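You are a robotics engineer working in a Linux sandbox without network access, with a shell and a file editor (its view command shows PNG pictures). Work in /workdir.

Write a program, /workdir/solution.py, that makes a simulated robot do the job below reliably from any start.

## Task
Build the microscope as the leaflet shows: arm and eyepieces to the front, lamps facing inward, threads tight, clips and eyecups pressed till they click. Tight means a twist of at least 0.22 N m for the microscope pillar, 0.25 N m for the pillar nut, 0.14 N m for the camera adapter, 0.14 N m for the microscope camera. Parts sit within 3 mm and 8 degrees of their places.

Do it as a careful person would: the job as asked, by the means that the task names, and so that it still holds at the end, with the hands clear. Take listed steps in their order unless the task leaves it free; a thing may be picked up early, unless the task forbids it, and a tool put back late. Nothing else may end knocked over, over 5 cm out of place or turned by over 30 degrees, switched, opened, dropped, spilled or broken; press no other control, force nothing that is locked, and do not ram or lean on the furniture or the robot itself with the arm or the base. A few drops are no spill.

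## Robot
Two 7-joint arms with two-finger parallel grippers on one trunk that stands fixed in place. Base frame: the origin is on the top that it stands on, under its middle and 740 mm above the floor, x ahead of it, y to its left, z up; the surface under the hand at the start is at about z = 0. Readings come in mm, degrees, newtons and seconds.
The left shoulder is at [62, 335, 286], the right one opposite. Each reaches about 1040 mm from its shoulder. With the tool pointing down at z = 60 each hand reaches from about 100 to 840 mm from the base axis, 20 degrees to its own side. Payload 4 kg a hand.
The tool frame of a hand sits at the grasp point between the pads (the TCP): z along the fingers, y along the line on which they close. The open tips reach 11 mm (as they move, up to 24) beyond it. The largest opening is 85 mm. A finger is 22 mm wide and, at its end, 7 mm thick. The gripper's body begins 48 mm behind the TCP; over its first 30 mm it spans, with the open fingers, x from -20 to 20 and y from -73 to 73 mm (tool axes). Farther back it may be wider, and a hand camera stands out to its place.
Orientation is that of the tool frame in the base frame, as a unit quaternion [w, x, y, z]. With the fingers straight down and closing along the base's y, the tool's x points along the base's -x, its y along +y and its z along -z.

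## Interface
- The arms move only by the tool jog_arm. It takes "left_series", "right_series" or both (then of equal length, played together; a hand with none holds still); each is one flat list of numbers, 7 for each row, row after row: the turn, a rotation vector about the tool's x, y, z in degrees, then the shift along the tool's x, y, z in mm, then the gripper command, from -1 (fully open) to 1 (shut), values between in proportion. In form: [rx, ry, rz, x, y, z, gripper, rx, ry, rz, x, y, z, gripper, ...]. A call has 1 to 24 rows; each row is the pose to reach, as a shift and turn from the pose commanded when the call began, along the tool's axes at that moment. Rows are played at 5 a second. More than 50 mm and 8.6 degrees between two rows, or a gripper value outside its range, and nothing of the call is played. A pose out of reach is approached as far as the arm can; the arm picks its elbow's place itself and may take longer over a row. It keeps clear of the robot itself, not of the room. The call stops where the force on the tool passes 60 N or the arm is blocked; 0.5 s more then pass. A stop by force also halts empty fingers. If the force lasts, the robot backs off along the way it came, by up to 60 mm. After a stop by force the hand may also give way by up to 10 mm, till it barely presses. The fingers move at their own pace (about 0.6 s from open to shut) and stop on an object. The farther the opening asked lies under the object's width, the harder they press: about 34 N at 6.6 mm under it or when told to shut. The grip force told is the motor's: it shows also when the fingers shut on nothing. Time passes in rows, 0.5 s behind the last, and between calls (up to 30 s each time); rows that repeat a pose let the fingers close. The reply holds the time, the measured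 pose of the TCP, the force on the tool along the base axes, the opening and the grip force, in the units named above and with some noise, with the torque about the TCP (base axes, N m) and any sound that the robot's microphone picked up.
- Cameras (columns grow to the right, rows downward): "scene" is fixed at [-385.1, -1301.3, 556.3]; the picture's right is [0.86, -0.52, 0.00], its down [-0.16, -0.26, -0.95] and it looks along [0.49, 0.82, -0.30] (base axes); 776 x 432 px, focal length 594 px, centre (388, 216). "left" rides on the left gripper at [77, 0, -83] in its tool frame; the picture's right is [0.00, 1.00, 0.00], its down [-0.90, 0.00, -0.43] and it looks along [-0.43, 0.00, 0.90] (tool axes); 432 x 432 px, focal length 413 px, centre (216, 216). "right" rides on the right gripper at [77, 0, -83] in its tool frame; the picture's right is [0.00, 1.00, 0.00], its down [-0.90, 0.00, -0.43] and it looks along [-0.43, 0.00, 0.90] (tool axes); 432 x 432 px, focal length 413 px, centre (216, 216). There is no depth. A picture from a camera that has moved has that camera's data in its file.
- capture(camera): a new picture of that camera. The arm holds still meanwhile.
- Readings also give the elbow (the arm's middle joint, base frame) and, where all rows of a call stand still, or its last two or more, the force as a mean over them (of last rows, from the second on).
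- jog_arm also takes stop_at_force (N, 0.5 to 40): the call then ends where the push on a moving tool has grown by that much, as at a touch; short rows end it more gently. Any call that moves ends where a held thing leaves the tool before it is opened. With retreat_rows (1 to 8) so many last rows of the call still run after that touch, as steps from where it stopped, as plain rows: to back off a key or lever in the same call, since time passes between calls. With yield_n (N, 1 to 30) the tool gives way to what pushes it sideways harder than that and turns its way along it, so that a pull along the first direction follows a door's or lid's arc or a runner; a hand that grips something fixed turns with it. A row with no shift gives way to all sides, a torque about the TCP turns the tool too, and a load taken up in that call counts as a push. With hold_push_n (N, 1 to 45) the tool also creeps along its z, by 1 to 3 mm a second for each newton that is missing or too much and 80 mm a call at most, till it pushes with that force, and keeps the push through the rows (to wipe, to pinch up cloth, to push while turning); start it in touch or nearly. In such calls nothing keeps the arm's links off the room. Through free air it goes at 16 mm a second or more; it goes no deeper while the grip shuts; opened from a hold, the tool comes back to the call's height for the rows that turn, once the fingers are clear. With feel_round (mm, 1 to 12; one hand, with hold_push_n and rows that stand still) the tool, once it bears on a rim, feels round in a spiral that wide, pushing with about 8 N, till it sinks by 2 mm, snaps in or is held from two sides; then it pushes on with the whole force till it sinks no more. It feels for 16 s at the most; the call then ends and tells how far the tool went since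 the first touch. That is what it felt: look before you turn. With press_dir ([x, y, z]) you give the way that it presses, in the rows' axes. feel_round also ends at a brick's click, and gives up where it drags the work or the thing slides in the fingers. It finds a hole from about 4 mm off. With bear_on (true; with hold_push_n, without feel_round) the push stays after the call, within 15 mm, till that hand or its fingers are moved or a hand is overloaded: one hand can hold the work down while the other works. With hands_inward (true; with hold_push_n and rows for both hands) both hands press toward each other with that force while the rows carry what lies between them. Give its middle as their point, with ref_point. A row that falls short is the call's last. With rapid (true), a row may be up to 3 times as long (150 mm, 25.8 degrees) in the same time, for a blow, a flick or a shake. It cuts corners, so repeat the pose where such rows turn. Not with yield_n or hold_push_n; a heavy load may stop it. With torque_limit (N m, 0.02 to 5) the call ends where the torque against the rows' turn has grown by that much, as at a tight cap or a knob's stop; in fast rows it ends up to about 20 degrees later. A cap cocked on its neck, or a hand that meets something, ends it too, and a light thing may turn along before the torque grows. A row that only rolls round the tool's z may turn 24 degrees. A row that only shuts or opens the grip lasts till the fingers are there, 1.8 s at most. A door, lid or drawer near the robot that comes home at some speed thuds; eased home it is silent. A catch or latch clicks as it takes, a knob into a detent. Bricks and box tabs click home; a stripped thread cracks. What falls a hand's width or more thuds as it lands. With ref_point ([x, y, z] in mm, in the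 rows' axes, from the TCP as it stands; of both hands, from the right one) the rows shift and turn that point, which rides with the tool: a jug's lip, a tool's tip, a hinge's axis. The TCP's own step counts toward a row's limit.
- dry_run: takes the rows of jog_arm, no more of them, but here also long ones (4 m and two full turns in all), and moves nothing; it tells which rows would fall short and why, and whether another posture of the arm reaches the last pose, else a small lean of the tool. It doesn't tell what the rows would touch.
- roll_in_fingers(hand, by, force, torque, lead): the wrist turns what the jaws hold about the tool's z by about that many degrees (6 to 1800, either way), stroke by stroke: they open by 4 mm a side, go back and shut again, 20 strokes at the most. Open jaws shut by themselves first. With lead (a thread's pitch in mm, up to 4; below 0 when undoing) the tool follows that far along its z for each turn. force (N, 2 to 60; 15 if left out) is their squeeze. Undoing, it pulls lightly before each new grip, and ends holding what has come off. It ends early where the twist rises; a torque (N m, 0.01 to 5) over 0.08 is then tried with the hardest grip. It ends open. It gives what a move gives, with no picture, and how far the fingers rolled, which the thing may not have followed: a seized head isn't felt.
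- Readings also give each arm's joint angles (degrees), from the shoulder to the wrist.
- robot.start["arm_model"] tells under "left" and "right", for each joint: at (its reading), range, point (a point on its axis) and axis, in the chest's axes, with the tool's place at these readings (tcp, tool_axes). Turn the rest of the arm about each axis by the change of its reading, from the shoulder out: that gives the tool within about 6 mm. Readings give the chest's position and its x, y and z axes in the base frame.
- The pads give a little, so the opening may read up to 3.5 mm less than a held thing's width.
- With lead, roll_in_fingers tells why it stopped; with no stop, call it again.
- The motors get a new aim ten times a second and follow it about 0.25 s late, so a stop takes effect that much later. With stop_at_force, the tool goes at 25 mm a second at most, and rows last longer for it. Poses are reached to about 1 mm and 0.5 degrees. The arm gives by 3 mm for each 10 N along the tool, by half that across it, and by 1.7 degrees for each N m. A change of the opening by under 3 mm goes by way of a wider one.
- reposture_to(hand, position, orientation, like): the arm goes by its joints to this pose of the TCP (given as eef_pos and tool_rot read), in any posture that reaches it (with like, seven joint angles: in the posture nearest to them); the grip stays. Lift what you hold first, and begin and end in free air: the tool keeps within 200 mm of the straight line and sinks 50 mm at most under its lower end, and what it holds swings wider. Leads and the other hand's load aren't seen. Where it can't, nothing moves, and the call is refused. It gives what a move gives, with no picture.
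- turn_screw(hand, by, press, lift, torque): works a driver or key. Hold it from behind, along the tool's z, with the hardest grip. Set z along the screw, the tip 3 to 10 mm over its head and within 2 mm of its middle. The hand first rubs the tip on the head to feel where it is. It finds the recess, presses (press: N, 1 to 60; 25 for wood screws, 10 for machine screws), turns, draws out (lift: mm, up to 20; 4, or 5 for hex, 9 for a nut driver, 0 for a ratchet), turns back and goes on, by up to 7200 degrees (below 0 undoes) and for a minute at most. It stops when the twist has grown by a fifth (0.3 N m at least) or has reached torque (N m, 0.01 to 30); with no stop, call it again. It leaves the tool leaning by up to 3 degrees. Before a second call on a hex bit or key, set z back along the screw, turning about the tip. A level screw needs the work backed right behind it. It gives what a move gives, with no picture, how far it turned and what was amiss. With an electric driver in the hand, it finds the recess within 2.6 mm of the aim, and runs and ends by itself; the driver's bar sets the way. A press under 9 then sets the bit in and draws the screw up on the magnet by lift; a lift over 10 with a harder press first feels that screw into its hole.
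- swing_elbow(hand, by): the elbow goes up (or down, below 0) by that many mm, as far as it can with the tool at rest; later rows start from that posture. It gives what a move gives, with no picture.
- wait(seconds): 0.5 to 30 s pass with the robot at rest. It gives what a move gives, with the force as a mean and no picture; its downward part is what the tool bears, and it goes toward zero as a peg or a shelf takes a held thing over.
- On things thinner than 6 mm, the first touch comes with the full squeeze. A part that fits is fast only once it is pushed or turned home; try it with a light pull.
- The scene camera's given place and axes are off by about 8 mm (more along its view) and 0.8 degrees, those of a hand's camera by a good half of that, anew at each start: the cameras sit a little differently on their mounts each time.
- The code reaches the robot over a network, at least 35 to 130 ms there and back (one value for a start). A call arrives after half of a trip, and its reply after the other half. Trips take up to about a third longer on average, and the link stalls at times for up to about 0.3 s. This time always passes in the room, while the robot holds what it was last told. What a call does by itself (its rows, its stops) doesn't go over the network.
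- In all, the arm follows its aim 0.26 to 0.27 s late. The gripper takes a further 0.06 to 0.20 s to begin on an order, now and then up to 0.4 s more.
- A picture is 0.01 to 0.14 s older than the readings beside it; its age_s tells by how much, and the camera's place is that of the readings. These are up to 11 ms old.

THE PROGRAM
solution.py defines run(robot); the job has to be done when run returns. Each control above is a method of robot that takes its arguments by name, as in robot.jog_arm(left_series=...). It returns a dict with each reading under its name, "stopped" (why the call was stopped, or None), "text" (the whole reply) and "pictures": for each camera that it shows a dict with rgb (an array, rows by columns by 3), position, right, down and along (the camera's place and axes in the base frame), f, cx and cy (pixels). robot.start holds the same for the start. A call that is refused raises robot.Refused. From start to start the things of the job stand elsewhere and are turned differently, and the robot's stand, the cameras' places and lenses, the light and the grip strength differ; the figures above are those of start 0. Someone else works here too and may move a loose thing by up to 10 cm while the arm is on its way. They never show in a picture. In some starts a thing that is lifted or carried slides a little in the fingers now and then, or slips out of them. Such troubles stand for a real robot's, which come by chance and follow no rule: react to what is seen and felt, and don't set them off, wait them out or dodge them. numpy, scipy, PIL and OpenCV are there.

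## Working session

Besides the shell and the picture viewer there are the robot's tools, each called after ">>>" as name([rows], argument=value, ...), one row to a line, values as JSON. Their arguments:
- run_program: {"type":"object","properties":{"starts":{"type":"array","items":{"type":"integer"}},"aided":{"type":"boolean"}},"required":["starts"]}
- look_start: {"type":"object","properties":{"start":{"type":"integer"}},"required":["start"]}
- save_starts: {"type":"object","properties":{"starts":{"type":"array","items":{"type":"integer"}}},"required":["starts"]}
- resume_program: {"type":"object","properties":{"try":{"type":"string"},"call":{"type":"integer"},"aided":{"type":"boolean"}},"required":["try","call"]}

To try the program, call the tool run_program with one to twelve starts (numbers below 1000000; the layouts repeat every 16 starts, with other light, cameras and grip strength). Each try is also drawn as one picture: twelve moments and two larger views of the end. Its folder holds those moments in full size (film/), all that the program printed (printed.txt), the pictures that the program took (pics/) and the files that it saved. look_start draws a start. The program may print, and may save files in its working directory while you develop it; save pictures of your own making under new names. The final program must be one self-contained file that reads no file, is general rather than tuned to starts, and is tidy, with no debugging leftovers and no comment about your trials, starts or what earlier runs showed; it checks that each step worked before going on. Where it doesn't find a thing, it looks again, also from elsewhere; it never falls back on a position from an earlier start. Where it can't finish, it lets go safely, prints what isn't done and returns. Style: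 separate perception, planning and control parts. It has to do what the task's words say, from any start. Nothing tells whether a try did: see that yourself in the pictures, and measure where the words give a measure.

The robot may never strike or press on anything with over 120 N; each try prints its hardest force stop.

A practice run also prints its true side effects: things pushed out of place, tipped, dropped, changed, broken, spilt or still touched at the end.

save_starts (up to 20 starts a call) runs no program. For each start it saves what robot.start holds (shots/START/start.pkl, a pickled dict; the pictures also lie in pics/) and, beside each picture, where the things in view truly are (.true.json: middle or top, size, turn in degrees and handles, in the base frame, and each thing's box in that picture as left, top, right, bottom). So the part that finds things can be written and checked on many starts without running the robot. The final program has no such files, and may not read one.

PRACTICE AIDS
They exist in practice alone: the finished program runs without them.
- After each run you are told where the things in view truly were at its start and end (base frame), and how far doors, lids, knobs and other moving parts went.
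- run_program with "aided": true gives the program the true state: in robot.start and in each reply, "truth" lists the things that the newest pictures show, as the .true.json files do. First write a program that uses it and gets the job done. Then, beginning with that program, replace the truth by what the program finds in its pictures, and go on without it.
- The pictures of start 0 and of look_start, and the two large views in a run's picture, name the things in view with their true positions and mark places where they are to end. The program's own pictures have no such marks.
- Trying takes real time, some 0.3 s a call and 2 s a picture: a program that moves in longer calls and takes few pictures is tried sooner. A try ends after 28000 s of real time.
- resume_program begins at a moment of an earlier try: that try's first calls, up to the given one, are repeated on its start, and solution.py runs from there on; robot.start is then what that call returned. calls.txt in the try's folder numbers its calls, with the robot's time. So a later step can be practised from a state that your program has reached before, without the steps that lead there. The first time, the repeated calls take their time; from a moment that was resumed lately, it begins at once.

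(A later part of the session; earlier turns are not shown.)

```bash
cd /workdir; cat src/00_head.py src/10_geometry.py src/20_models.py
```

```text
"""Builds the stereo microscope of the leaflet with a two-armed robot.

The file has five parts: geometry, the models of the parts and of the hand,
perception, planning and control.  The job that ties them together comes last.
Lengths are in mm and angles in degrees; a pose is a 4 x 4 matrix.
"""
import contextlib
import copy
import itertools
import re
from collections import Counter
from dataclasses import dataclass
from functools import cached_property, lru_cache, partial

import cv2
import numpy as np
from scipy.spatial import ConvexHull, cKDTree
from scipy.spatial.transform import Rotation


# ======================================================================
# Geometry
# ======================================================================

UP = np.array([0.0, 0.0, 1.0])


def shift(x=0.0, y=0.0, z=0.0):
    pose = np.eye(4)
    pose[:3, 3] = x, y, z
    return pose


def turn(axis, degrees):
    """The pose turned about the axis 'x', 'y' or 'z'."""
    i = 'xyz'.index(axis)
    j, k = (i + 1) % 3, (i + 2) % 3
    c, s = np.cos(np.radians(degrees)), np.sin(np.radians(degrees))
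    pose = np.eye(4)
    pose[j, j], pose[j, k], pose[k, j], pose[k, k] = c, -s, s, c
    return pose


def make_pose(rotation, position):
    pose = np.eye(4)
    pose[:3, :3], pose[:3, 3] = rotation, position
    return pose


def inverse(pose):
    return np.linalg.inv(pose)


def apply(pose, points):
    return np.asarray(points, float) @ pose[:3, :3].T + pose[:3, 3]


def from_twist(twist):
    """The pose for a shift (3 numbers) and a rotation vector (3 more)."""
    return make_pose(Rotation.from_rotvec(twist[3:6], degrees=True).as_matrix(), twist[:3])


def to_twist(pose):
    return np.r_[pose[:3, 3], Rotation.from_matrix(pose[:3, :3]).as_rotvec(degrees=True)]


def gap(a, b):
    """The distance and the angle between two poses."""
    twist = to_twist(inverse(a) @ b)
    return np.linalg.norm(twist[:3]), np.linalg.norm(twist[3:])


def between(a, b, share):
    return a @ from_twist(to_twist(inverse(a) @ b) * share)


def unit(vector):
    return vector / np.maximum(np.linalg.norm(vector, axis=-1, keepdims=True), 1e-9)


def heading(vector):
    return np.degrees(np.arctan2(vector[1], vector[0]))


def level_pose(pose, z=0.0):
    """The pose set upright at a height, with its heading kept."""
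    return shift(*pose[:2, 3], z) @ turn('z', heading(pose[:3, 0]))


def angle_between(a, b):
    return np.degrees(np.arccos(np.clip(unit(a) @ unit(b), -1, 1)))


def wrap(degrees):
    return (degrees + 180) % 360 - 180


def ring(radius, count):
    return [(radius * np.cos(angle), radius * np.sin(angle)) for angle in np.arange(count) * 2 * np.pi / count]


def lathe(profile, pose=np.eye(4), sides=36):
    """A round solid.  The profile lists (radius, z) points, from below over the
    outside to the top; a third entry gives the material from that point on."""
    angles = np.linspace(0, 2 * np.pi, sides, endpoint=False)
    rings = [np.c_[r * np.cos(angles), r * np.sin(angles), np.full(sides, z)] for r, z, *_ in profile]
    return apply(pose, rings), materials_along(profile)


def slab(length, width, corner, profile, pose=np.eye(4)):
    """A solid with the outline of a rounded rectangle.  The profile lists
    (inset, z) points as for lathe; an inset of None stands for the middle."""
    steps = 5 if corner > 2 else 1
    angles = np.radians([90 * (side + k / steps) for side in range(4) for k in range(steps + 1)])
    signs = np.repeat([[1, 1], [-1, 1], [-1, -1], [1, -1]], steps + 1, axis=0)
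    rings = []
    for inset, z, *_ in profile:
        ring = np.zeros((len(angles), 2))
        if inset is not None:
            radius = max(corner - inset, 0.2)
            ring = signs * ([length / 2 - inset - radius, width / 2 - inset - radius])
            ring = ring + radius * np.c_[np.cos(angles), np.sin(angles)]
        rings.append(np.c_[ring, np.full(len(ring), z)])
    return apply(pose, rings), materials_along(profile)


def block(xs, ys, zs, material, corner=0.2, bevel=0.0):
    """A box between the given bounds."""
    profile = [(None, zs[0], material), (0, zs[0]), (0, zs[1]), (None, zs[1])]
    if bevel:
        profile[1:3] = [(bevel, zs[0]), (0, zs[0] + bevel), (0, zs[1] - bevel), (bevel, zs[1])]
    return slab(xs[1] - xs[0], ys[1] - ys[0], corner, profile, shift(np.mean(xs), np.mean(ys)))


def rod(start, end, radius, material):
    """A cylinder between two points."""
    start, end = np.array(start, float), np.array(end, float)
    length = np.linalg.norm(end - start)
    rotation = Rotation.align_vectors([end - start], [UP])[0].as_matrix()
    profile = [(0, 0, material), (radius, 0), (radius, length), (0, length)]
    return lathe(profile, make_pose(rotation, start), 16)


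def materials_along(profile):
    materials = []
    for point in profile[:-1]:
        materials.append(point[2] if len(point) > 2 else materials[-1])
    return materials


class Mesh:
    """The flat faces of some solids, with points along their edges."""

    def __init__(self, solids):
        quads, materials, ends, sides = [], [], [], []
        count = 0
        for rings, ring_materials in solids:
            bands, n = len(rings) - 1, rings.shape[1]
            following = np.roll(rings, -1, axis=1)
            quads.append(np.stack([rings[:-1], following[:-1], following[1:], rings[1:]], 2).reshape(-1, 4, 3))
            materials.append(np.repeat(ring_materials, n))
            face = count + np.arange(bands * n).reshape(bands, n)
            closed = np.allclose(rings[0], rings[-1])
            below, above = (np.roll(face, 1, 0), face) if closed else (face[:-1], face[1:])
            rim = slice(0, -1) if closed else slice(1, -1)
            ends += [np.stack([rings[rim], following[rim]], 2).reshape(-1, 2, 3),
                     np.stack([rings[:-1], rings[1:]], 2).reshape(-1, 2, 3)]
            sides += [np.c_[below.ravel(), above.ravel()], np.c_[np.roll(face, 1, 1).ravel(), face.ravel()]]
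            count += bands * n
        self.quads, self.materials = np.vstack(quads), np.concatenate(materials)
        cross = np.cross(self.quads[:, 2] - self.quads[:, 0], self.quads[:, 3] - self.quads[:, 1])
        self.normals, self.areas = unit(cross), np.linalg.norm(cross, axis=1) / 2
        self.centres = self.quads.mean(1)
        self.edge_ends, self.edge_faces = np.vstack(ends), np.vstack(sides)
        corners = self.quads.reshape(-1, 3)
        self.low, self.high = corners.min(0), corners.max(0)
        self.middle = (self.low + self.high) / 2
        self.radius = np.linalg.norm(corners - self.middle, axis=1).max()

    @cached_property
    def edge_samples(self):
        """Points on the edges that can show: point, direction, length, both faces, whether it is a crease."""
        first, second = self.edge_faces.T
        bend = (self.normals[first] * self.normals[second]).sum(1)
        painted = self.materials[first] != self.materials[second]
        along = self.edge_ends[:, 1] - self.edge_ends[:, 0]
        length = np.linalg.norm(along, axis=1)
        counts = np.where(((bend < 0.9999) | painted) & (length > 0.5), np.ceil(length / 2.5), 0).astype(int)
        edge = np.repeat(np.arange(len(counts)), counts)
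        share = (np.arange(len(edge)) - (np.cumsum(counts) - counts)[edge] + 0.5) / counts[edge]
        points = self.edge_ends[edge, 0] + along[edge] * share[:, None]
        crease = (bend < 0.5) | painted
        return points, unit(along[edge]), length[edge] / counts[edge], self.edge_faces[edge], crease[edge]

    def scatter(self, count, weights=1.0):
        """Points spread evenly over the faces, and the face of each."""
        total = np.cumsum(self.areas * weights)
        index = np.arange(count)
        face = np.searchsorted(total, (index + 0.5) / count * total[-1])
        u, v = (index * 0.7548777 % 1)[:, None], (index * 0.5698403 % 1)[:, None]
        a, b, c, d = self.quads[face].transpose(1, 0, 2)
        near, far = np.linalg.norm(b - a, axis=1)[:, None], np.linalg.norm(c - d, axis=1)[:, None]
        v = v * (near + far) / (near + np.sqrt(near ** 2 + v * (far ** 2 - near ** 2)) + 1e-9)
        return (a + (b - a) * u) * (1 - v) + (d + (c - d) * u) * v, face

    @cached_property
    def cloud(self):
        """Points some 4 mm apart that stand for the solid in collision tests."""
        points = np.vstack([self.scatter(int(self.areas.sum() / 8))[0], self.edge_samples[0]])
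        return points[np.unique(np.floor(points / 4).astype(int), axis=0, return_index=True)[1]]

    @cached_property
    def skin(self):
        """A tree of points on the faces, and the normal at each."""
        points, faces = self.scatter(int(self.areas.sum() / 6))
        return cKDTree(points), self.normals[faces]

    def depths(self, points):
        """How deep some points are under the nearest faces."""
        tree, normals = self.skin
        distances, index = tree.query(points, 3)
        depths = ((tree.data[index] - points[:, None]) * normals[index]).sum(2)
        return np.where(depths > 0.7 * distances, depths, 0).min(1)

    @cached_property
    def mass_centre(self):
        triangles = np.vstack([self.quads[:, :3], self.quads[:, [0, 2, 3]]]) - self.middle
        volumes = np.linalg.det(triangles)
        return self.middle + volumes @ triangles.sum(1) / 4 / volumes.sum()

    def toppled(self, down):
        """The pose in which it comes to rest on the plane z = 0, if set down with that direction downward."""
        planes = ConvexHull(self.quads.reshape(-1, 3) - self.mass_centre).equations
        for _ in range(8):
            plane = planes[np.argmax(planes[:, :3] @ down / -planes[:, 3])]
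            down = plane[:3]
        rotation = Rotation.align_vectors([-UP], [down])[0].as_matrix()
        return make_pose(rotation, -plane[3] * UP - rotation @ self.mass_centre)


# ======================================================================
# Models of the parts and of the hand
# ======================================================================

DARK, WHITE, CHROME, BLUE, RED, BRASS, GREY, WOOD = range(8)
TINTS = np.array([[45, 45, 48], [205, 203, 200], [160, 160, 160], [25, 70, 170],
                  [185, 25, 22], [170, 130, 30], [80, 82, 90], [150, 108, 68]], float)


def tube_mesh(inner, outer, height, material):
    return Mesh([lathe([(inner, 0, material), (outer, 0), (outer, height), (inner, height), (inner, 0)])])


def lamp_sockets():
    profile = [(None, 20, DARK), (0, 20), (0, 42), (4.9, 42), (4.9, 22), (None, 22)]
    return [slab(23, 23, 1.5, profile, shift(-20, 72 * side)) for side in (-1, 1)]


def base_mesh():
    solids = [slab(210, 180, 16, [(None, 0, WHITE), (2.6, 0), (0, 2.6), (0, 15), (1.5, 18.5), (5, 20), (None, 20)]),
              lathe([(4.7, 20, CHROME), (4.7, 33.8), (4, 34.5), (0, 34.5)], shift(75), 20),
              lathe([(34.7, 20, WHITE), (34.7, 22.6), (29.5, 22.6, GREY), (29.5, 20.5), (0, 20.5)], shift(-20), 48)]
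    boss = [(7, 20, CHROME), (7, 27.7), (2.9, 27.7), (2.9, 20), (0, 20)]
    return Mesh([*solids, *lamp_sockets(), *(lathe(boss, shift(26, 22 * side), 20) for side in (-1, 1))])


def clip_mesh():
    return Mesh([lathe([(0, 0, CHROME), (2.4, 0), (2.4, 7.3), (6, 7.3), (6, 18), (5, 19), (0, 19)], sides=20),
                 block((-42, -4), (-3.8, 3.8), (8.5, 9.3), CHROME)])


def lamp_mesh():
    neck = [(0, 0, 44.5), (0, 0, 65.7), (5, 0, 77), (16.5, 0, 79)]
    shade = [(0, 0, DARK), (9, 0), (9, 15), (5, 21), (0, 21)]
    return Mesh([block((-6, 6), (-6, 6), (0, 22), DARK), block((-8, 8), (-8, 8), (22, 44.5), DARK, 1.2),
                 *(rod(a, b, 3.9, CHROME) for a, b in zip(neck, neck[1:])),
                 lathe(shade, shift(30, 0, 65.4) @ turn('y', -43), 24)])


def arm_mesh():
    knob = [(0, 26.3, DARK), (17, 26.3), (17, 43.8), (14, 46.8), (0, 46.8)]
    return Mesh([block((-28, 28), (-25, 25), (0, 60), WHITE, 6),
                 lathe([(11.5, 60.05, WHITE), (11.49, 60.1, GREY), (0, 60.1)]),
                 lathe([(0, -0.1, GREY), (11.49, -0.1, WHITE), (11.5, -0.05)]),
                 block((-40, -28), (-15, 15), (15.5, 55.5), DARK),
                 block((-66, -28), (-19.6, 19.6), (0, 15.3), WHITE),
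                 lathe([(26.5, 0, WHITE), (35, 0), (35, 15.4), (26.5, 15.4), (26.5, 0)], shift(-95), 48),
                 *(lathe(knob, shift(-11, 0, 35.5) @ turn('x', angle)) for angle in (-90, 90))])


def tube_mouth(side):
    """The mouth of one of the head's two eyepiece tubes."""
    return shift(-49, 31 * side, 69.7) @ turn('y', -45)


def head_mesh():
    tube = [(15.5, -50, WHITE), (15.5, -24, DARK), (15.5, 0), (12.1, 0), (12.1, -24), (0, -24)]
    return Mesh([lathe([(0, 0, DARK), (20, 0), (20, 11)]),
                 block((-28, 28), (-47, 47), (11, 51), WHITE, 6, 4),
                 lathe([(16, 51, DARK), (16, 65), (10.8, 65), (10.8, 51.5, GREY), (0, 51.5)], shift(9)),
                 *(lathe(tube, tube_mouth(side)) for side in (-1, 1))])


MESHES = {
    'base': base_mesh(),
    'disc': Mesh([lathe([(0, 0, DARK), (29, 0), (29, 8), (0, 8)], sides=48)]),
    'clip': clip_mesh(),
    'lamp': lamp_mesh(),
    'pillar': Mesh([lathe([(0, 0, CHROME), (20.3, 0), (20.3, 12), (18, 16), (11, 16), (11, 199), (5, 199),
                           (5, 210.3), (4.3, 211), (0, 211)])]),
    'sleeve': tube_mesh(11.5, 17, 104, GREY),
    'arm': arm_mesh(),
    'collar': tube_mesh(12, 19, 20, BLUE),
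    'nut': Mesh([lathe([(0, 12, DARK), (5, 12), (5, 0), (19.7, 0), (19.7, 15.6), (15.3, 20, GREY), (0, 20)])]),
    'zoom': Mesh([lathe([(0, 0, DARK), (22.7, 0), (22.7, 18.5, WHITE), (26, 18.5), (26, 48), (29, 48), (29, 56, DARK),
                         (29.5, 56), (29.5, 76), (29, 76, WHITE), (29, 100), (21, 100), (21, 90), (0, 90)], sides=48)]),
    'head': head_mesh(),
    'relay': Mesh([lathe([(0, 0, BRASS), (10, 0), (10, 26), (7.3, 26, GREY), (0, 26)])]),
    'adapter': Mesh([lathe([(0, 9, DARK), (16.5, 9), (16.5, 0, CHROME), (20, 0), (20, 19), (17, 23), (17, 38),
                            (11.7, 38, DARK), (11.7, 44), (9, 44), (9, 41), (0, 41)])]),
    'camera': Mesh([lathe([(12.3, 8, DARK), (12.3, 0), (16.7, 0), (16.7, 8)]),
                    slab(48, 48, 5, [(None, 8, RED), (0, 8), (0, 44.2), (0.8, 45), (4, 45, GREY), (None, 45)])]),
    'eyepiece': Mesh([lathe([(0, 0, CHROME), (11.2, 0), (11.2, 24.5, DARK), (15, 24.5), (15, 46.6), (12.7, 46.6),
                             (12.7, 52), (9.2, 52, GREY), (0, 52)])]),
    'eyecup': Mesh([lathe([(13, 0, DARK), (16.8, 0), (16.8, 9), (18.5, 17), (17.4, 17), (10.2, 7), (10.2, 5.6),
                           (13, 5.6), (13, 0)])]),
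}

# The base's rounded rim shows no sharp edges, so its exact place is taken from its sockets.
LANDMARKS = MESHES | {'base': Mesh(lamp_sockets())}

# Things that stay where they are.  A rack's frame lies under the first thing that it holds.
SOCKETS, POSTS = (0, 70), ((20, -68), (20, -110))
SOCKET_SOLID = (26, 26, 1, [(0, 3, WOOD), (0, 24), (6.3, 24), (6.3, 3), (None, 3)])
SOCKET = Mesh([slab(*SOCKET_SOLID)])
LAMP_RACK = Mesh([block((-20, 64), (-22.5, 92.5), (0, 3), WOOD, 3), *(slab(*SOCKET_SOLID, shift(y=y)) for y in SOCKETS)])
DISC_RACK = Mesh([block((-32, 32), (-123, 33), (0, 3), WOOD, 3), lathe([(20, 3, WOOD), (20, 12), (0, 12)]),
                  *(lathe([(7.5, 3, WOOD), (7.5, 13.6), (2.8, 13.6), (2.8, 6), (0, 6)], shift(*post), 16) for post in POSTS)])
PEDESTAL = Mesh([lathe([(47, 0, WHITE), (47, 290), (35, 330), (0, 340)], sides=20)])
MAST = Mesh([lathe([(38, 0, GREY), (38, 90), (0, 90)], sides=16), rod((0, 0, 60), (-260, 0, 620), 24, GREY)])


def fingertip_reach(width):
    """How far the fingertips stand out beyond the TCP."""
    return np.interp(width, [0, 15, 42, 65, 85], [23.9, 24.3, 22.3, 17.9, 10.9])


def finger_boxes(width):
    """The bounds (x, y, z) of the links of both fingers in the tool frame."""
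    tip, inner = fingertip_reach(width), width / 2
    links = [(11, inner, inner + 7, tip - 38, tip), (7.5, inner + 7, inner + 14, tip - 45, tip - 7),
             (14, inner, inner + 32, tip - 58, tip - 38), (20, inner / 2, 50 + 0.28 * width, -50, tip - 50)]
    return [((-half, half), sorted((side * near, side * far)), (back, front))
            for half, near, far, back, front in links for side in (-1, 1)]


def hand_boxes(width):
    """The fingers, the gripper's body and the cameras on it."""
    spread = 62 + 0.14 * width
    return np.array(finger_boxes(width) + [
        ((-20, 20), (-spread, spread), (-95, -46)), ((-57, 97), (-23, 23), (-140, -76)),
        ((-38, 38), (-42, 42), (-140, -88)), ((-45, 90), (-46, 46), (-190, -140))])


@dataclass(frozen=True)
class Grip:
    """Where the fingers take a part: across a width, between a floor and a top, in the part's axes or in
    axes turned from them.  Beyond the shoulder's radius their corners may dip under the floor.
    Where the part lies on its side, there is some room under the middle of the grip."""
    width: float
    floor: float
    top: float
    azimuths: tuple = tuple(range(0, 360, 15))
    centre: float = 0.0
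    shoulder: float = 22.0
    turned: tuple = ('x', 0)
    room: float = 0.0

    @property
    def thin(self):
        """Whether the fingers' opening doesn't tell if the part is between them."""
        return self.width < 4


SQUARE, LENGTHWISE, CROSSWISE = (0, 90, 180, 270), (90, 270), (0, 180)
FLIPPED = ('x', 180)

# The first grip is the one to fit a part with; the others serve where it has fallen over or is hemmed in.
GRIPS = {
    'disc': (Grip(58, 3.4, 8), Grip(58, 1.4, 8), Grip(58, -6.6, 0, turned=FLIPPED)),
    'clip': (Grip(12, 10.3, 18, shoulder=4.2), Grip(12, -17.5, -7.3, CROSSWISE, shoulder=6, turned=FLIPPED),
             Grip(12, -4, 6, CROSSWISE, 13, turned=('y', -90)),
             *(Grip(0.8, floor, 42, LENGTHWISE, 8.9, turned=('y', -90), room=4.1) for floor in (10, 20, 30))),
    'lamp': (Grip(16, 24.5, 44.5, SQUARE, shoulder=12), Grip(16, 33, 44.5, SQUARE, shoulder=12),
             Grip(11.5, -21, 0, SQUARE, shoulder=9, turned=FLIPPED, room=2),
             Grip(29.4, 50, 64, LENGTHWISE, -42, turned=('y', 47), room=-6.7)),
    'pillar': (Grip(22, 165, 199), Grip(22, 80, 199), Grip(22, 50, 199, room=3)),
    'sleeve': (Grip(34, 72, 104), Grip(34, 45, 104), Grip(34, 25, 104)),
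    'arm': (Grip(68, 37, 55, LENGTHWISE, -6), Grip(50, 30, 60, CROSSWISE, 16), Grip(68, 18, 55, LENGTHWISE, -6),
            Grip(50, -30, 0, CROSSWISE, 16, turned=FLIPPED), Grip(39.2, -15, 0, CROSSWISE, -44, turned=FLIPPED),
            Grip(60, -12, 28, LENGTHWISE, -30, turned=('y', 90))),
    'collar': (Grip(38, 3, 20),),
    'nut': (Grip(39.5, 3, 15.6), Grip(39.5, -15.6, 0, turned=FLIPPED)),
    'zoom': (Grip(58, 77, 100), Grip(58, 52, 100), Grip(52, 25, 47, shoulder=30), Grip(52, -47, -18.5, turned=FLIPPED)),
    'head': (Grip(32, 52.7, 65, centre=9), Grip(56, 18, 47, LENGTHWISE), Grip(56, -44, -15, LENGTHWISE, turned=FLIPPED),
             Grip(40, -10, 0, turned=FLIPPED), Grip(65, -16, 7, LENGTHWISE, 32.5, turned=('y', -90)),
             Grip(65, -2, 20, LENGTHWISE, -32.5, turned=('y', 90))),
    'relay': (Grip(20, 15.5, 26), Grip(20, 3, 26), Grip(20, -23, 0, turned=FLIPPED)),
    'adapter': (Grip(34, 24.5, 38), Grip(40, 2, 19), Grip(40, -19, 0, turned=FLIPPED)),
    'camera': (Grip(48, 20, 44, SQUARE), Grip(48, 10, 44, SQUARE), Grip(48, -40, -8, SQUARE, turned=FLIPPED)),
    'eyepiece': (Grip(30, 27, 46.6), Grip(22.4, -23, 0, turned=FLIPPED)),
    'eyecup': (Grip(35, 2.5, 17), Grip(35, -14.5, 0, turned=FLIPPED)),
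}
PILLAR_FOOT = Grip(40.6, 2, 12)

# The sides on which a part lies steadily enough to be put down for a while.
BOTTOM, BACK, FLANKS = (0, 0, -1), (1, 0, 0), ((0, 1, 0), (0, -1, 0))
STEADY_SIDES = {kind: (BOTTOM, BACK) for kind in MESHES} | {
    'lamp': FLANKS, 'clip': (BOTTOM, *FLANKS), 'head': (BOTTOM, BACK, *FLANKS), 'arm': (BOTTOM, BACK, *FLANKS)}

WEIGHTS = {kind: 0.5 for kind in MESHES} | {'pillar': 4.1, 'arm': 3.7, 'zoom': 3.7, 'head': 3.4, 'camera': 1.2}

# The turn about its own axis after which a part looks the same; 0 for round parts.
SYMMETRY = {kind: 0 for kind in MESHES} | {'base': 360, 'clip': 360, 'lamp': 360, 'arm': 360, 'head': 360, 'camera': 90}


@dataclass(frozen=True)
class Thread:
    """A part rests this high on the start of its thread, and is pushed (N) as it runs down by its turns.
    It needs a twist (N m).  It is tightened stage by stage, each a twist and a push, as far as the fingers can."""
    start: float
    turns: int
    push: float
    needed: float
    stages: tuple

    @property
    def last_push(self):
        """The push for the last stretch before the stages."""
        return max(self.push, 0.55 * self.stages[0][1])

    @property
    def enough(self):
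        """A twist that leaves no doubt."""
        return self.needed + 0.02


PILLAR_THREAD = Thread(6.4, 4, 4, 0.22, ((0.25, 0), (0.33, 0)))
NUT_THREAD = Thread(9, 6, 4, 0.25, ((0.29, 0), (0.33, 0)))

# The head sits loosely on the zoom body, so only a push keeps it from turning along.
ADAPTER_THREAD, CAMERA_THREAD = Thread(3, 3, 9, 0.14, ((0.19, 25),)), Thread(2, 3, 9, 0.14, ((0.19, 25),))


@dataclass(frozen=True)
class Step:
    """A step of the leaflet: a part goes in by a depth, to its seat on a part built before.
    It has a lead if the first stretch of that way is a loose fit."""
    name: str
    kind: str
    onto: str
    seat: np.ndarray
    depth: float
    lead: float = 0.0
    click: bool = False
    thread: Thread = None

    @property
    def mouth(self):
        """The height over its seat at which the part enters the close fit."""
        return self.depth - self.lead

    @property
    def rest(self):
        """The height over its seat at which the part first bears."""
        return self.thread.start if self.thread else 0.0


STEPS = [
    Step('stage disc', 'disc', 'base', shift(-20, 0, 20.5), 2.2),
    *(Step(f'{name} clip', 'clip', 'base', shift(26, 22 * side, 20.4), 7.3, click=True)
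      for name, side in (('first', 1), ('second', -1))),
    *(Step(f'{name} lamp', 'lamp', 'base', shift(-20, 72 * side, 20) @ turn('z', -90 * side), 22)
      for name, side in (('first', 1), ('second', -1))),
    Step('pillar', 'pillar', 'base', shift(75, 0, 20), 14.5, thread=PILLAR_THREAD),
    Step('riser sleeve', 'sleeve', 'pillar', shift(z=16), 195, lead=12),
    Step('focus arm', 'arm', 'pillar', shift(z=120), 91, lead=12),
    Step('collar', 'collar', 'pillar', shift(z=180), 31, lead=12),
    Step('pillar nut', 'nut', 'pillar', shift(z=200), 11, thread=NUT_THREAD),
    Step('zoom body', 'zoom', 'focus arm', shift(-95, 0, 15.4 - 48), 48, lead=18.5),
    Step('viewing head', 'head', 'zoom body', shift(z=89), 11),
    Step('relay lens', 'relay', 'viewing head', shift(9, 0, 51.5), 13.5),
    Step('camera adapter', 'adapter', 'viewing head', shift(9, 0, 57), 8, thread=ADAPTER_THREAD),
    Step('camera', 'camera', 'camera adapter', shift(z=38) @ turn('z', -8), 6, thread=CAMERA_THREAD),
    *(Step(f'{name} eyepiece', 'eyepiece', 'viewing head', tube_mouth(side) @ shift(z=-24.5), 24.5)
      for name, side in (('first', 1), ('second', -1))),
    *(Step(f'{name} eyecup', 'eyecup', f'{name} eyepiece', shift(z=46.6), 5.4, click=True)
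      for name in ('first', 'second')),
]
STEP_OF = {step.name: step for step in STEPS}
```

```bash
cd /workdir; cat src/30_vision.py src/34_calibration.py
```

```text
# ======================================================================
# Perception
# ======================================================================

@dataclass(eq=False)
class Body:
    """A mesh at a pose."""
    mesh: Mesh
    pose: np.ndarray

    @property
    def middle(self):
        return apply(self.pose, self.mesh.middle)

    @property
    def cloud(self):
        return apply(self.pose, self.mesh.cloud)


class View:
    """A picture, the pose of its camera (x right, y down, z along) and the robot's own parts in sight."""

    def __init__(self, picture, camera, mount_error=np.eye(4), own_parts=()):
        axes = np.c_[picture['right'], picture['down'], picture['along']]
        self.told = make_pose(Rotation.from_matrix(axes).as_matrix(), picture['position'])
        self.pose = self.told @ mount_error
        self.camera, self.rgb = camera, picture['rgb']
        self.focal = picture['f']
        self.centre = np.array([picture['cx'], picture['cy']]) - 0.5
        self.size = np.array(self.rgb.shape[1::-1])
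        self.own_parts = list(own_parts)
        self.rendered = (None,)

    @property
    def eye(self):
        return self.pose[:3, 3]

    def project(self, points):
        """The pixels of some points, and their depths."""
        local = (points - self.eye) @ self.pose[:3, :3]
        depth = local[..., 2]
        return self.centre + self.focal * local[..., :2] / np.maximum(depth, 1)[..., None], depth

    def rays(self, pixels):
        flat = (np.asarray(pixels) - self.centre) / self.focal
        return flat @ self.pose[:3, :2].T + self.pose[:3, 2]

    def on_plane(self, pixels, z=0.0):
        rays = self.rays(pixels)
        return self.eye + rays * (z - self.eye[2]) / np.minimum(rays[..., 2:], -0.05)

    def inside(self, pixels, margin=2):
        return ((pixels > margin) & (pixels < self.size - 1 - margin)).all(-1)

    def hidden(self, points, bodies, slack=1.0):
        """Which points lie behind one of the bodies."""
        pixels, depths = self.project(points)
        result = np.zeros(len(points), bool)
        if not len(points):
            return result
        for body in bodies:
            eye = apply(inverse(body.pose), self.eye)
            mesh = body.mesh
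            facing = ((eye - mesh.centres) * mesh.normals).sum(1) > 0
            corners, corner_depths = self.project(apply(body.pose, mesh.quads[facing]))
            low, high = corners.min(1), corners.max(1)
            near = np.flatnonzero((corner_depths.min(1) > 5) & (low < pixels.max(0)).all(1)
                                  & (high > pixels.min(0)).all(1))
            u, v = pixels[:, :1], pixels[:, 1:]
            point, face = np.nonzero((u > low[near, 0]) & (u < high[near, 0]) & (v > low[near, 1]) & (v < high[near, 1]))
            face = near[face]
            side = np.roll(corners[face], -1, 1) - corners[face]
            offset = pixels[point, None] - corners[face]
            within = (side[..., 0] * offset[..., 1] - side[..., 1] * offset[..., 0] <= 1e-9).all(1)
            local = apply(inverse(body.pose), points[point])
            normals = mesh.normals[facing][face]
            behind = ((mesh.centres[facing][face] - local) * normals).sum(1)
            slant = (unit(eye - local) * normals).sum(1)
            result[point[within & (behind > slack * slant + 0.02)]] = True
        return result

    @property
    @lru_cache(maxsize=6)
    def smooth(self):
        return with_warmth(blur(self.rgb, 0.6))

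    def background(self, bodies):
        """For each pixel, how much it looks like the desk or like the body that should show there,
        and the height of that surface."""
        key = b''.join(body.pose.tobytes() for body in bodies)
        if self.rendered[0] != key:
            image = np.zeros((*self.rgb.shape[:2], 2), np.float32)
            image[..., 0] = WOOD
            faces = [face for body in [*bodies, *self.own_parts] for face in self.faces_of(body)]
            for _, corners, material, height in sorted(faces, key=lambda face: -face[0]):
                cv2.fillConvexPoly(image, corners, (material, height))
            expected = np.take_along_axis(self.likeness, image[..., :1].astype(int), 2)[..., 0]
            heights = cv2.dilate(image[..., 1], np.ones((5, 5))).astype(np.int16)
            self.rendered = key, np.maximum(expected, self.likeness[..., WOOD]), heights
        return self.rendered[1:]

    def faces_of(self, body):
        """The depth, the corners, the material and the height of each face that is turned to the camera."""
        mesh = body.mesh
        facing = ((apply(inverse(body.pose), self.eye) - mesh.centres) * mesh.normals).sum(1) > 0
        quads = apply(body.pose, mesh.quads[facing])
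        corners, depths = self.project(quads)
        shown = (depths.min(1) > 5) & (corners.max(1) > 0).all(1) & (corners.min(1) < self.size).all(1)
        heights = quads[shown, :, 2].max(1) + (1000 if body in self.own_parts else 0)
        return zip(depths[shown].mean(1), np.rint(corners[shown]).astype(np.int32),
                   mesh.materials[facing][shown].tolist(), heights.tolist())

    def hues(self):
        """The brightness, warmth and greenness of each pixel, measured against the desk's wood."""
        red, green, blue = np.log(self.smooth[..., :3] + 8).transpose(2, 0, 1)
        level, warmth, greenness = (red + green + blue) / 3, red - blue, green - (red + blue) / 2
        wooden = (warmth > 0.33) & (warmth < 0.9) & (np.abs(greenness - 0.04) < 0.08)
        weight = wooden + np.float32(1e-4)
        usual = [np.median(plane[wooden]) if wooden.sum() > 500 else default
                 for plane, default in ((warmth, 0.6), (greenness, 0.04))]
        return level - blur(level * weight, 50) / blur(weight, 50), warmth - usual[0], greenness - usual[1]

    @cached_property
    def likeness(self):
        """How much each pixel looks like each material, from 0 to 255."""
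        level, warmth, greenness = self.hues()
        glow = warmth + 0.15 * np.minimum(level, 0)
        neutral = band(glow, -9, -0.27, 0.1) * band(warmth, -1.1, 9, 0.12) * band(greenness, -0.16, 0.08, 0.05)
        planes = {DARK: neutral * band(level, -9, 0.05, 0.2), WHITE: neutral * band(level, -0.15, 9, 0.2),
                  CHROME: neutral * band(level, -0.7, 9, 0.3), GREY: neutral * band(level, -9, 0.35, 0.2),
                  BLUE: band(warmth, -9, -1.3, 0.2), RED: band(greenness, -9, -0.35, 0.1) * band(warmth, 0.3, 9, 0.2),
                  BRASS: band(warmth, -0.15, 9, 0.15) * band(greenness, 0.08, 9, 0.04),
                  WOOD: band(glow, -0.22, 0.6, 0.1) * band(greenness, -0.11, 0.08, 0.04)}
        return np.dstack([(255 * planes[material]).astype(np.uint8) for material in sorted(planes)])


def blur(image, sigma):
    return cv2.GaussianBlur(image.astype(np.float32), (0, 0), sigma)


def with_warmth(colours):
    """Colours with a fourth channel that sets grey things off from the wood."""
    return np.concatenate([colours, 2 * (colours[..., :1] - colours[..., 2:])], axis=-1)


def band(values, low, high, softness):
    """1 well between the bounds, 0 well outside."""
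    return np.clip(0.5 + np.minimum(values - low, high - values) / (2 * softness), 0, 1)


def sample(image, pixels):
    pixels = pixels.astype(np.float32)
    return cv2.remap(image, pixels[..., 0], pixels[..., 1], cv2.INTER_LINEAR, borderMode=cv2.BORDER_REPLICATE)


class Outline:
    """The edges that a body shows in a view, and the edges of the picture across each of them."""

    STEP = 0.5

    def __init__(self, body, view, others=(), reach=6.0, most=500):
        mesh = body.mesh
        points, directions, lengths, faces, crease = mesh.edge_samples
        eye = apply(inverse(body.pose), view.eye)
        facing = (((eye - mesh.centres) * mesh.normals).sum(1) > 0)[faces]
        rim = facing[:, 0] != facing[:, 1]
        index = np.flatnonzero(rim | (crease & facing.all(1)))
        pixels, depths = view.project(apply(body.pose, points[index]))
        self.total = lengths[index].sum()
        index = index[view.inside(pixels, 4) & (depths > 20)]
        index = index[np.unique(np.linspace(0, len(index) - 1, min(len(index), 2 * most)).astype(int))]
        index = index[~view.hidden(apply(body.pose, points[index]), [body])]
        self.unblocked = ~view.hidden(apply(body.pose, points[index]), list(others) + view.own_parts, 0.3)
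        self.index = index = index[self.unblocked]
        self.view = view
        self.points = apply(body.pose, points[index])
        self.pixels, self.depths = view.project(self.points)
        tangent = view.project(apply(body.pose, points[index] + 0.1 * directions[index]))[0] - self.pixels
        size = np.linalg.norm(tangent, axis=1) * 10 * lengths[index]
        self.tangents = tangent = unit(tangent)
        inner = np.where(facing[index, 0], faces[index, 0], faces[index, 1])
        outer = faces[index].sum(1) - inner
        inward = mesh.centres[inner] - points[index]
        inward = inward - directions[index] * (inward * directions[index]).sum(1, keepdims=True)
        inward = view.project(apply(body.pose, points[index] + 0.1 * unit(inward)))[0] - self.pixels
        normals = tangent[:, ::-1] * [1, -1]
        self.normals = normals * np.where((normals * inward).sum(1) > 0, -1, 1)[:, None]
        self.rim = rim[index]
        self.inner, self.outer = mesh.materials[inner], np.where(self.rim, WOOD, mesh.materials[outer])
        plain = ~self.rim & (self.inner == self.outer)
        mirror = (self.inner == CHROME) & (mesh.normals[inner] @ body.pose[2, :3] < 0.3)
        self.weights = np.minimum(size, 5) * np.where(plain | mirror, 0.35, 1.0)
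        self.offsets = np.arange(-np.ceil(reach), np.ceil(reach) + 0.01, self.STEP)
        if len(index):
            self.find_edges(view.smooth)

    def find_edges(self, image):
        """Notes the strength and the exact place of each edge on the lines across the outline."""
        span = np.r_[self.offsets[0] - 2 * self.STEP, self.offsets[0] - self.STEP, self.offsets,
                     self.offsets[-1] + self.STEP, self.offsets[-1] + 2 * self.STEP]
        line = self.pixels[:, None] + span[:, None] * self.normals[:, None]
        colours = sum(sample(image, line + k * self.tangents[:, None]) for k in (-1.2, 0, 1.2)) / 3
        slope = (colours[:, 2:] - colours[:, :-2]) / (2 * self.STEP)
        steep = np.linalg.norm(slope, axis=2)
        left, middle, right = steep[:, :-2], steep[:, 1:-1], steep[:, 2:]
        peak = (middle >= left) & (middle > right)
        self.places = self.offsets + self.STEP * peak * (left - right) / np.minimum(2 * (left + right - 2 * middle), -1e-6)
        expected = unit(with_warmth(TINTS[self.outer] - TINTS[self.inner]))
        expected[(self.inner == CHROME) | (self.outer == CHROME)] = 0
        agreement = (slope[:, 1:-1] * expected[:, None]).sum(2) / (middle + 1e-6)
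        self.strengths = peak * middle ** 2 / (middle ** 2 + 100) * np.where(agreement < -0.2, 0.2, 1.0)
        self.strengths *= (0.6 + 0.4 * middle / (middle.max(1, keepdims=True) + 1e-6))

    def jacobian(self, pivot):
        """How far each point moves across its edge for a twist about the pivot."""
        axes = self.view.pose[:3, :3]
        flat = (self.pixels - self.view.centre) / self.view.focal
        pull = np.c_[self.normals, -(self.normals * flat).sum(1)] @ axes.T * (self.view.focal / self.depths)[:, None]
        return np.c_[pull @ pivot[:3, :3], np.radians(np.cross(self.points - pivot[:3, 3], pull)) @ pivot[:3, :3]]

    def nearest(self, expected, width):
        """The edge that best fits each expected offset, and how well."""
        fitness = self.strengths * np.exp(-0.5 * ((self.places - expected[:, None]) / width) ** 2)
        best = fitness.argmax(1)
        rows = np.arange(len(best))
        return self.places[rows, best], fitness[rows, best]

    def landscape(self, width):
        """How well an edge fits at each offset."""
        result = self.strengths.copy()
        for k in range(1, min(int(2.5 * width / self.STEP) + 1, result.shape[1])):
            fade = np.exp(-0.5 * (k * self.STEP / width) ** 2)
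            result[:, k:] = np.maximum(result[:, k:], self.strengths[:, :-k] * fade)
            result[:, :-k] = np.maximum(result[:, :-k], self.strengths[:, k:] * fade)
        return result


@dataclass
class Fit:
    pose: np.ndarray
    support: float      # the share of the outline that lies on edges of the pictures
    length: float       # the length of that outline in pixels


def fit_pose(body, views, spread, others=(), pivot=None, search=True):
    """Moves a body till its outline lies on the edges in the views.  The spread
    tells how far it may be off along and about the axes of the pivot."""
    pivot = shift(*apply(body.pose, body.mesh.middle * [1, 1, 0])) if pivot is None else pivot
    spread = np.maximum(np.array(spread, float), 1e-3)
    twist = np.zeros(6)
    pose, support, length = body.pose, 0.0, 0.0
    for stage in range(0 if search else 1, 3):
        reach = 4.0
        if stage == 0:
            arm = np.linalg.norm(apply(pose, body.mesh.middle) - pivot[:3, 3]) + body.mesh.radius
            scale = max(view.focal / np.linalg.norm(view.eye - apply(pose, body.mesh.middle)) for view in views)
            reach = np.clip(2.2 * scale * np.hypot(spread[:3].max(), np.radians(spread[3:].max()) * arm), 4, 45)
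        outlines = [Outline(Body(body.mesh, pose), view, others, reach) for view in views]
        outlines = [outline for outline in outlines if len(outline.index)]
        if sum(len(outline.index) for outline in outlines) < 12:
            return Fit(body.pose, 0.0, 0.0)
        jacobian = np.vstack([outline.jacobian(pivot) for outline in outlines])
        weights = np.concatenate([outline.weights for outline in outlines])
        step = search_twist(outlines, jacobian, weights, spread, reach) if stage == 0 else np.zeros(6)
        cuts = np.cumsum([len(outline.index) for outline in outlines])[:-1]
        for width in ((2.0, 1.5, 1.2), (1.5, 1.2, 1.0, 1.0), (1.0, 1.0, 1.0))[stage]:
            found = [outline.nearest(expected, width) for outline, expected in zip(outlines, np.split(jacobian @ step, cuts))]
            places, fitness = np.concatenate(found, axis=1)
            weighted = jacobian * (weights * fitness / 12)[:, None]
            step = np.linalg.solve(weighted.T @ jacobian + np.diag(spread ** -2), weighted.T @ places - twist / spread ** 2)
        twist = twist + step
        pose = pivot @ from_twist(twist) @ inverse(pivot) @ body.pose
        length = weights.sum()
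        support = (weights * fitness).sum() / length
    return Fit(pose, support, length)


def search_twist(outlines, jacobian, weights, spread, reach):
    """Tries many twists, first widely and then round the best ones."""
    random = np.random.default_rng(0)
    keep = np.unique(np.linspace(0, len(weights) - 1, 300).astype(int))
    best = np.zeros((1, 6))
    for share, width, count in ((1.1, max(reach / 10, 1.2), 2500), (0.25, max(reach / 20, 1.0), 60), (0.08, 1.0, 40)):
        landscape = np.vstack([outline.landscape(width) for outline in outlines])[keep]
        landscape = np.pad(landscape, ((0, 0), (1, 1)))
        tried = np.vstack([best, (best[:, None] + random.normal(size=(len(best), count, 6)) * spread * share).reshape(-1, 6)])
        cells = np.rint(tried @ jacobian[keep].T / Outline.STEP).astype(int) + landscape.shape[1] // 2
        scores = landscape[np.arange(len(keep)), np.clip(cells, 0, landscape.shape[1] - 1)] @ weights[keep]
        scores = scores / weights[keep].sum() - 0.005 * ((tried / spread) ** 2).sum(1)
        best = tried[np.argsort(-scores)[:20]]
    return best[0]


class Imprint:
    """The edges of a gripped part as the hand's camera shows them, to tell later whether it has moved."""

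    def __init__(self, body, view, tool, contact, others):
        fit = fit_pose(body, [view], [0.7, 0.4, 0.7, 0.4, 0.8, 0.4], others, self.pivot(body, tool, contact), search=False)
        self.mesh, self.contact, self.support = body.mesh, contact, fit.support
        self.load, self.down = inverse(tool) @ fit.pose, -tool[2, :3]
        self.outline = outline = Outline(Body(body.mesh, fit.pose), view, others, 5)
        self.points = apply(inverse(tool), outline.points)
        if len(self.points):
            self.places, self.fitness = outline.nearest(np.zeros(len(self.points)), 1.5)
            self.weights = outline.weights * self.fitness * np.linalg.norm(outline.jacobian(tool)[:, [0, 2]], axis=1)

    @staticmethod
    def pivot(body, tool, contact):
        return make_pose(tool[:3, :3], apply(body.pose, contact))

    def share(self, view, tool, others):
        """The share of the edges that a later view shows in the same places."""
        if not len(self.points):
            return 1.0
        self.outline.find_edges(view.smooth)
        kept = np.minimum(self.outline.nearest(self.places, 0.8)[1] / np.maximum(self.fitness, 0.01), 1)
        weights = self.weights * ~view.hidden(apply(tool, self.points), others)
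        return (weights @ kept + 5) / (weights.sum() + 5)

    def after_slide(self, view, tool, others):
        """The imprint of the part after it may have sunk between the pads and swung about the line between them."""
        body, options = Body(self.mesh, tool @ self.load), []
        pivot = self.pivot(body, tool, self.contact)
        downs = [self.down, *[-tool[2, :3]] * int(angle_between(self.down, -tool[2, :3]) > 20)]
        for down, sink, swing in itertools.product(downs, (0, 4, 8, 12), range(-60, 61, 10)):
            slide = shift(*sink * unit(down * [1, 0, 1])) @ turn('y', swing)
            start = Body(self.mesh, pivot @ slide @ inverse(pivot) @ body.pose)
            fit = fit_pose(start, [view], [1.5, 0.3, 1.5, 0.3, 4, 0.5], others, pivot)
            options.append((fit.support * min(fit.length / 100, 1) - abs(swing) / 600 - sink / 400, fit.pose))
        return Imprint(Body(self.mesh, max(options, key=lambda option: option[0])[1]), view, tool, self.contact, others)


class DeskPicture:
    """The grain of the bare desk in a view, and spots on it that are easy to find again."""

    HALF = 11

    def __init__(self, view):
        self.view = view
        scale = view.focal / np.linalg.norm(view.on_plane(view.centre) - view.eye)
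        grey = np.log(view.rgb.sum(2, dtype=np.float32) + 10)
        self.grain = blur(grey, scale) - blur(grey, 4 * scale)
        wood = (blur(view.likeness[..., WOOD], 2 * scale) > 150).astype(np.uint8)
        wood[[0, -1]], wood[:, [0, -1]] = 0, 0
        self.bare = (cv2.distanceTransform(wood, cv2.DIST_L2, 3) > 1.4 * self.HALF * scale).astype(np.uint8)
        spots = cv2.goodFeaturesToTrack(self.grain, 90, 0.002, 14 * scale, mask=self.bare, blockSize=int(7 * scale) | 1)
        self.spots = np.zeros((0, 2)) if spots is None else spots[:, 0].astype(float)

    def patches(self, places, half):
        """Squares of the desk, seen from straight above with a pixel for each mm."""
        steps = np.arange(-half, half + 1)
        square = np.stack([*np.meshgrid(steps, steps), np.zeros((len(steps),) * 2)], -1).reshape(-1, 3)
        return sample(self.grain, self.view.project(places[:, None] + square)[0]).reshape(-1, len(steps), len(steps))

    def matches(self, other, reach):
        """Pixels of this view and of another one that show the same spots."""
        places = self.view.on_plane(self.spots)
        pixels = other.view.project(places)[0]
        seen = other.view.inside(pixels)
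        seen[seen] = other.bare[tuple(pixels[seen].astype(int).T[::-1])]
        chosen, pairs = np.flatnonzero(seen)[:25], []
        if len(chosen) < 3:
            return None
        for i, patch, area in zip(chosen, self.patches(places[chosen], self.HALF),
                                  other.patches(places[chosen], self.HALF + reach)):
            offset = correlation_peak(cv2.matchTemplate(area, patch, cv2.TM_CCOEFF_NORMED))
            if offset is not None:
                pairs.append([self.spots[i], other.view.project(places[i] + [*offset, 0])[0]])
        return np.array(pairs) if len(pairs) >= 3 else None


def correlation_peak(scores):
    """How far the peak lies from the middle, or None if there is no clear one."""
    _, best, _, (u, v) = cv2.minMaxLoc(scores)
    if best < 0.72 or not (0 < u < len(scores) - 1 and 0 < v < len(scores) - 1):
        return None
    near = scores[v - 1:v + 2, u - 1:u + 2].astype(float)
    cross = (near[0, 0] + near[2, 2] - near[0, 2] - near[2, 0]) / 4
    bend = np.array([[near[1] @ [1, -2, 1], cross], [cross, near[:, 1] @ [1, -2, 1]]])
    if np.linalg.eigvalsh(bend)[1] > -0.015:
        return None
    slope = np.array([near[1, 2] - near[1, 0], near[2, 1] - near[0, 1]]) / 2
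    return np.array([u, v]) - len(scores) // 2 - np.linalg.solve(bend, slope)


def calibrate(views, errors, reaches=(14, 4)):
    """Finds how the cameras sit on their mounts, so that overlapping views agree on the desk's grain.
    Each view may also be a little off on its own.  Corrects the views and returns the mounts' errors."""
    cameras = sorted(errors)
    first = 6 * len(cameras)
    state = np.concatenate([*(to_twist(errors[camera]) for camera in cameras), np.zeros(2 * len(views))])
    prior = np.r_[np.tile([6, 6, 9, 0.6, 0.6, 0.6], len(cameras)), np.full(2 * len(views), 0.3)] ** -2.0
    columns = [np.r_[6 * cameras.index(view.camera) + np.arange(6), first + 2 * i + np.arange(2)]
               for i, view in enumerate(views)]

    def locate(i, pixels, values):
        views[i].pose = shift(*values[6:]) @ views[i].told @ from_twist(values[:6])
        return views[i].on_plane(pixels)[:, :2].ravel()

    def linearise(i, pixels):
        moved = [locate(i, pixels, state[columns[i]] + step) for step in np.eye(8) * 0.01]
        places = locate(i, pixels, state[columns[i]])
        jacobian = np.zeros((len(places), len(state)))
        jacobian[:, columns[i]] = (np.array(moved) - places).T / 0.01
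        return np.c_[jacobian, places]

    desks = [DeskPicture(view) for view in views]
    for reach in reaches:
        pairs = [(i, j, desks[i].matches(desks[j], reach)) for i, j in itertools.combinations(range(len(views)), 2)]
        rows = [linearise(i, found[:, 0]) - linearise(j, found[:, 1]) for i, j, found in pairs if found is not None]
        if not rows:
            break
        jacobian, misses = np.vstack(rows)[:, :-1], np.vstack(rows)[:, -1]
        step = np.zeros(len(state))
        for tolerance in np.geomspace(reach / 3, 0.25, 8):
            distances = np.linalg.norm((misses + jacobian @ step).reshape(-1, 2), axis=1).repeat(2)
            weighted = jacobian.T / (tolerance ** 2 + distances ** 2)
            step = -np.linalg.solve(weighted @ jacobian + np.diag(prior), weighted @ misses + prior * state)
        state += step
        for i, view in enumerate(views):
            locate(i, view.centre[None], state[columns[i]])
    return {camera: from_twist(state[6 * i:6 * i + 6]) for i, camera in enumerate(cameras)}
```

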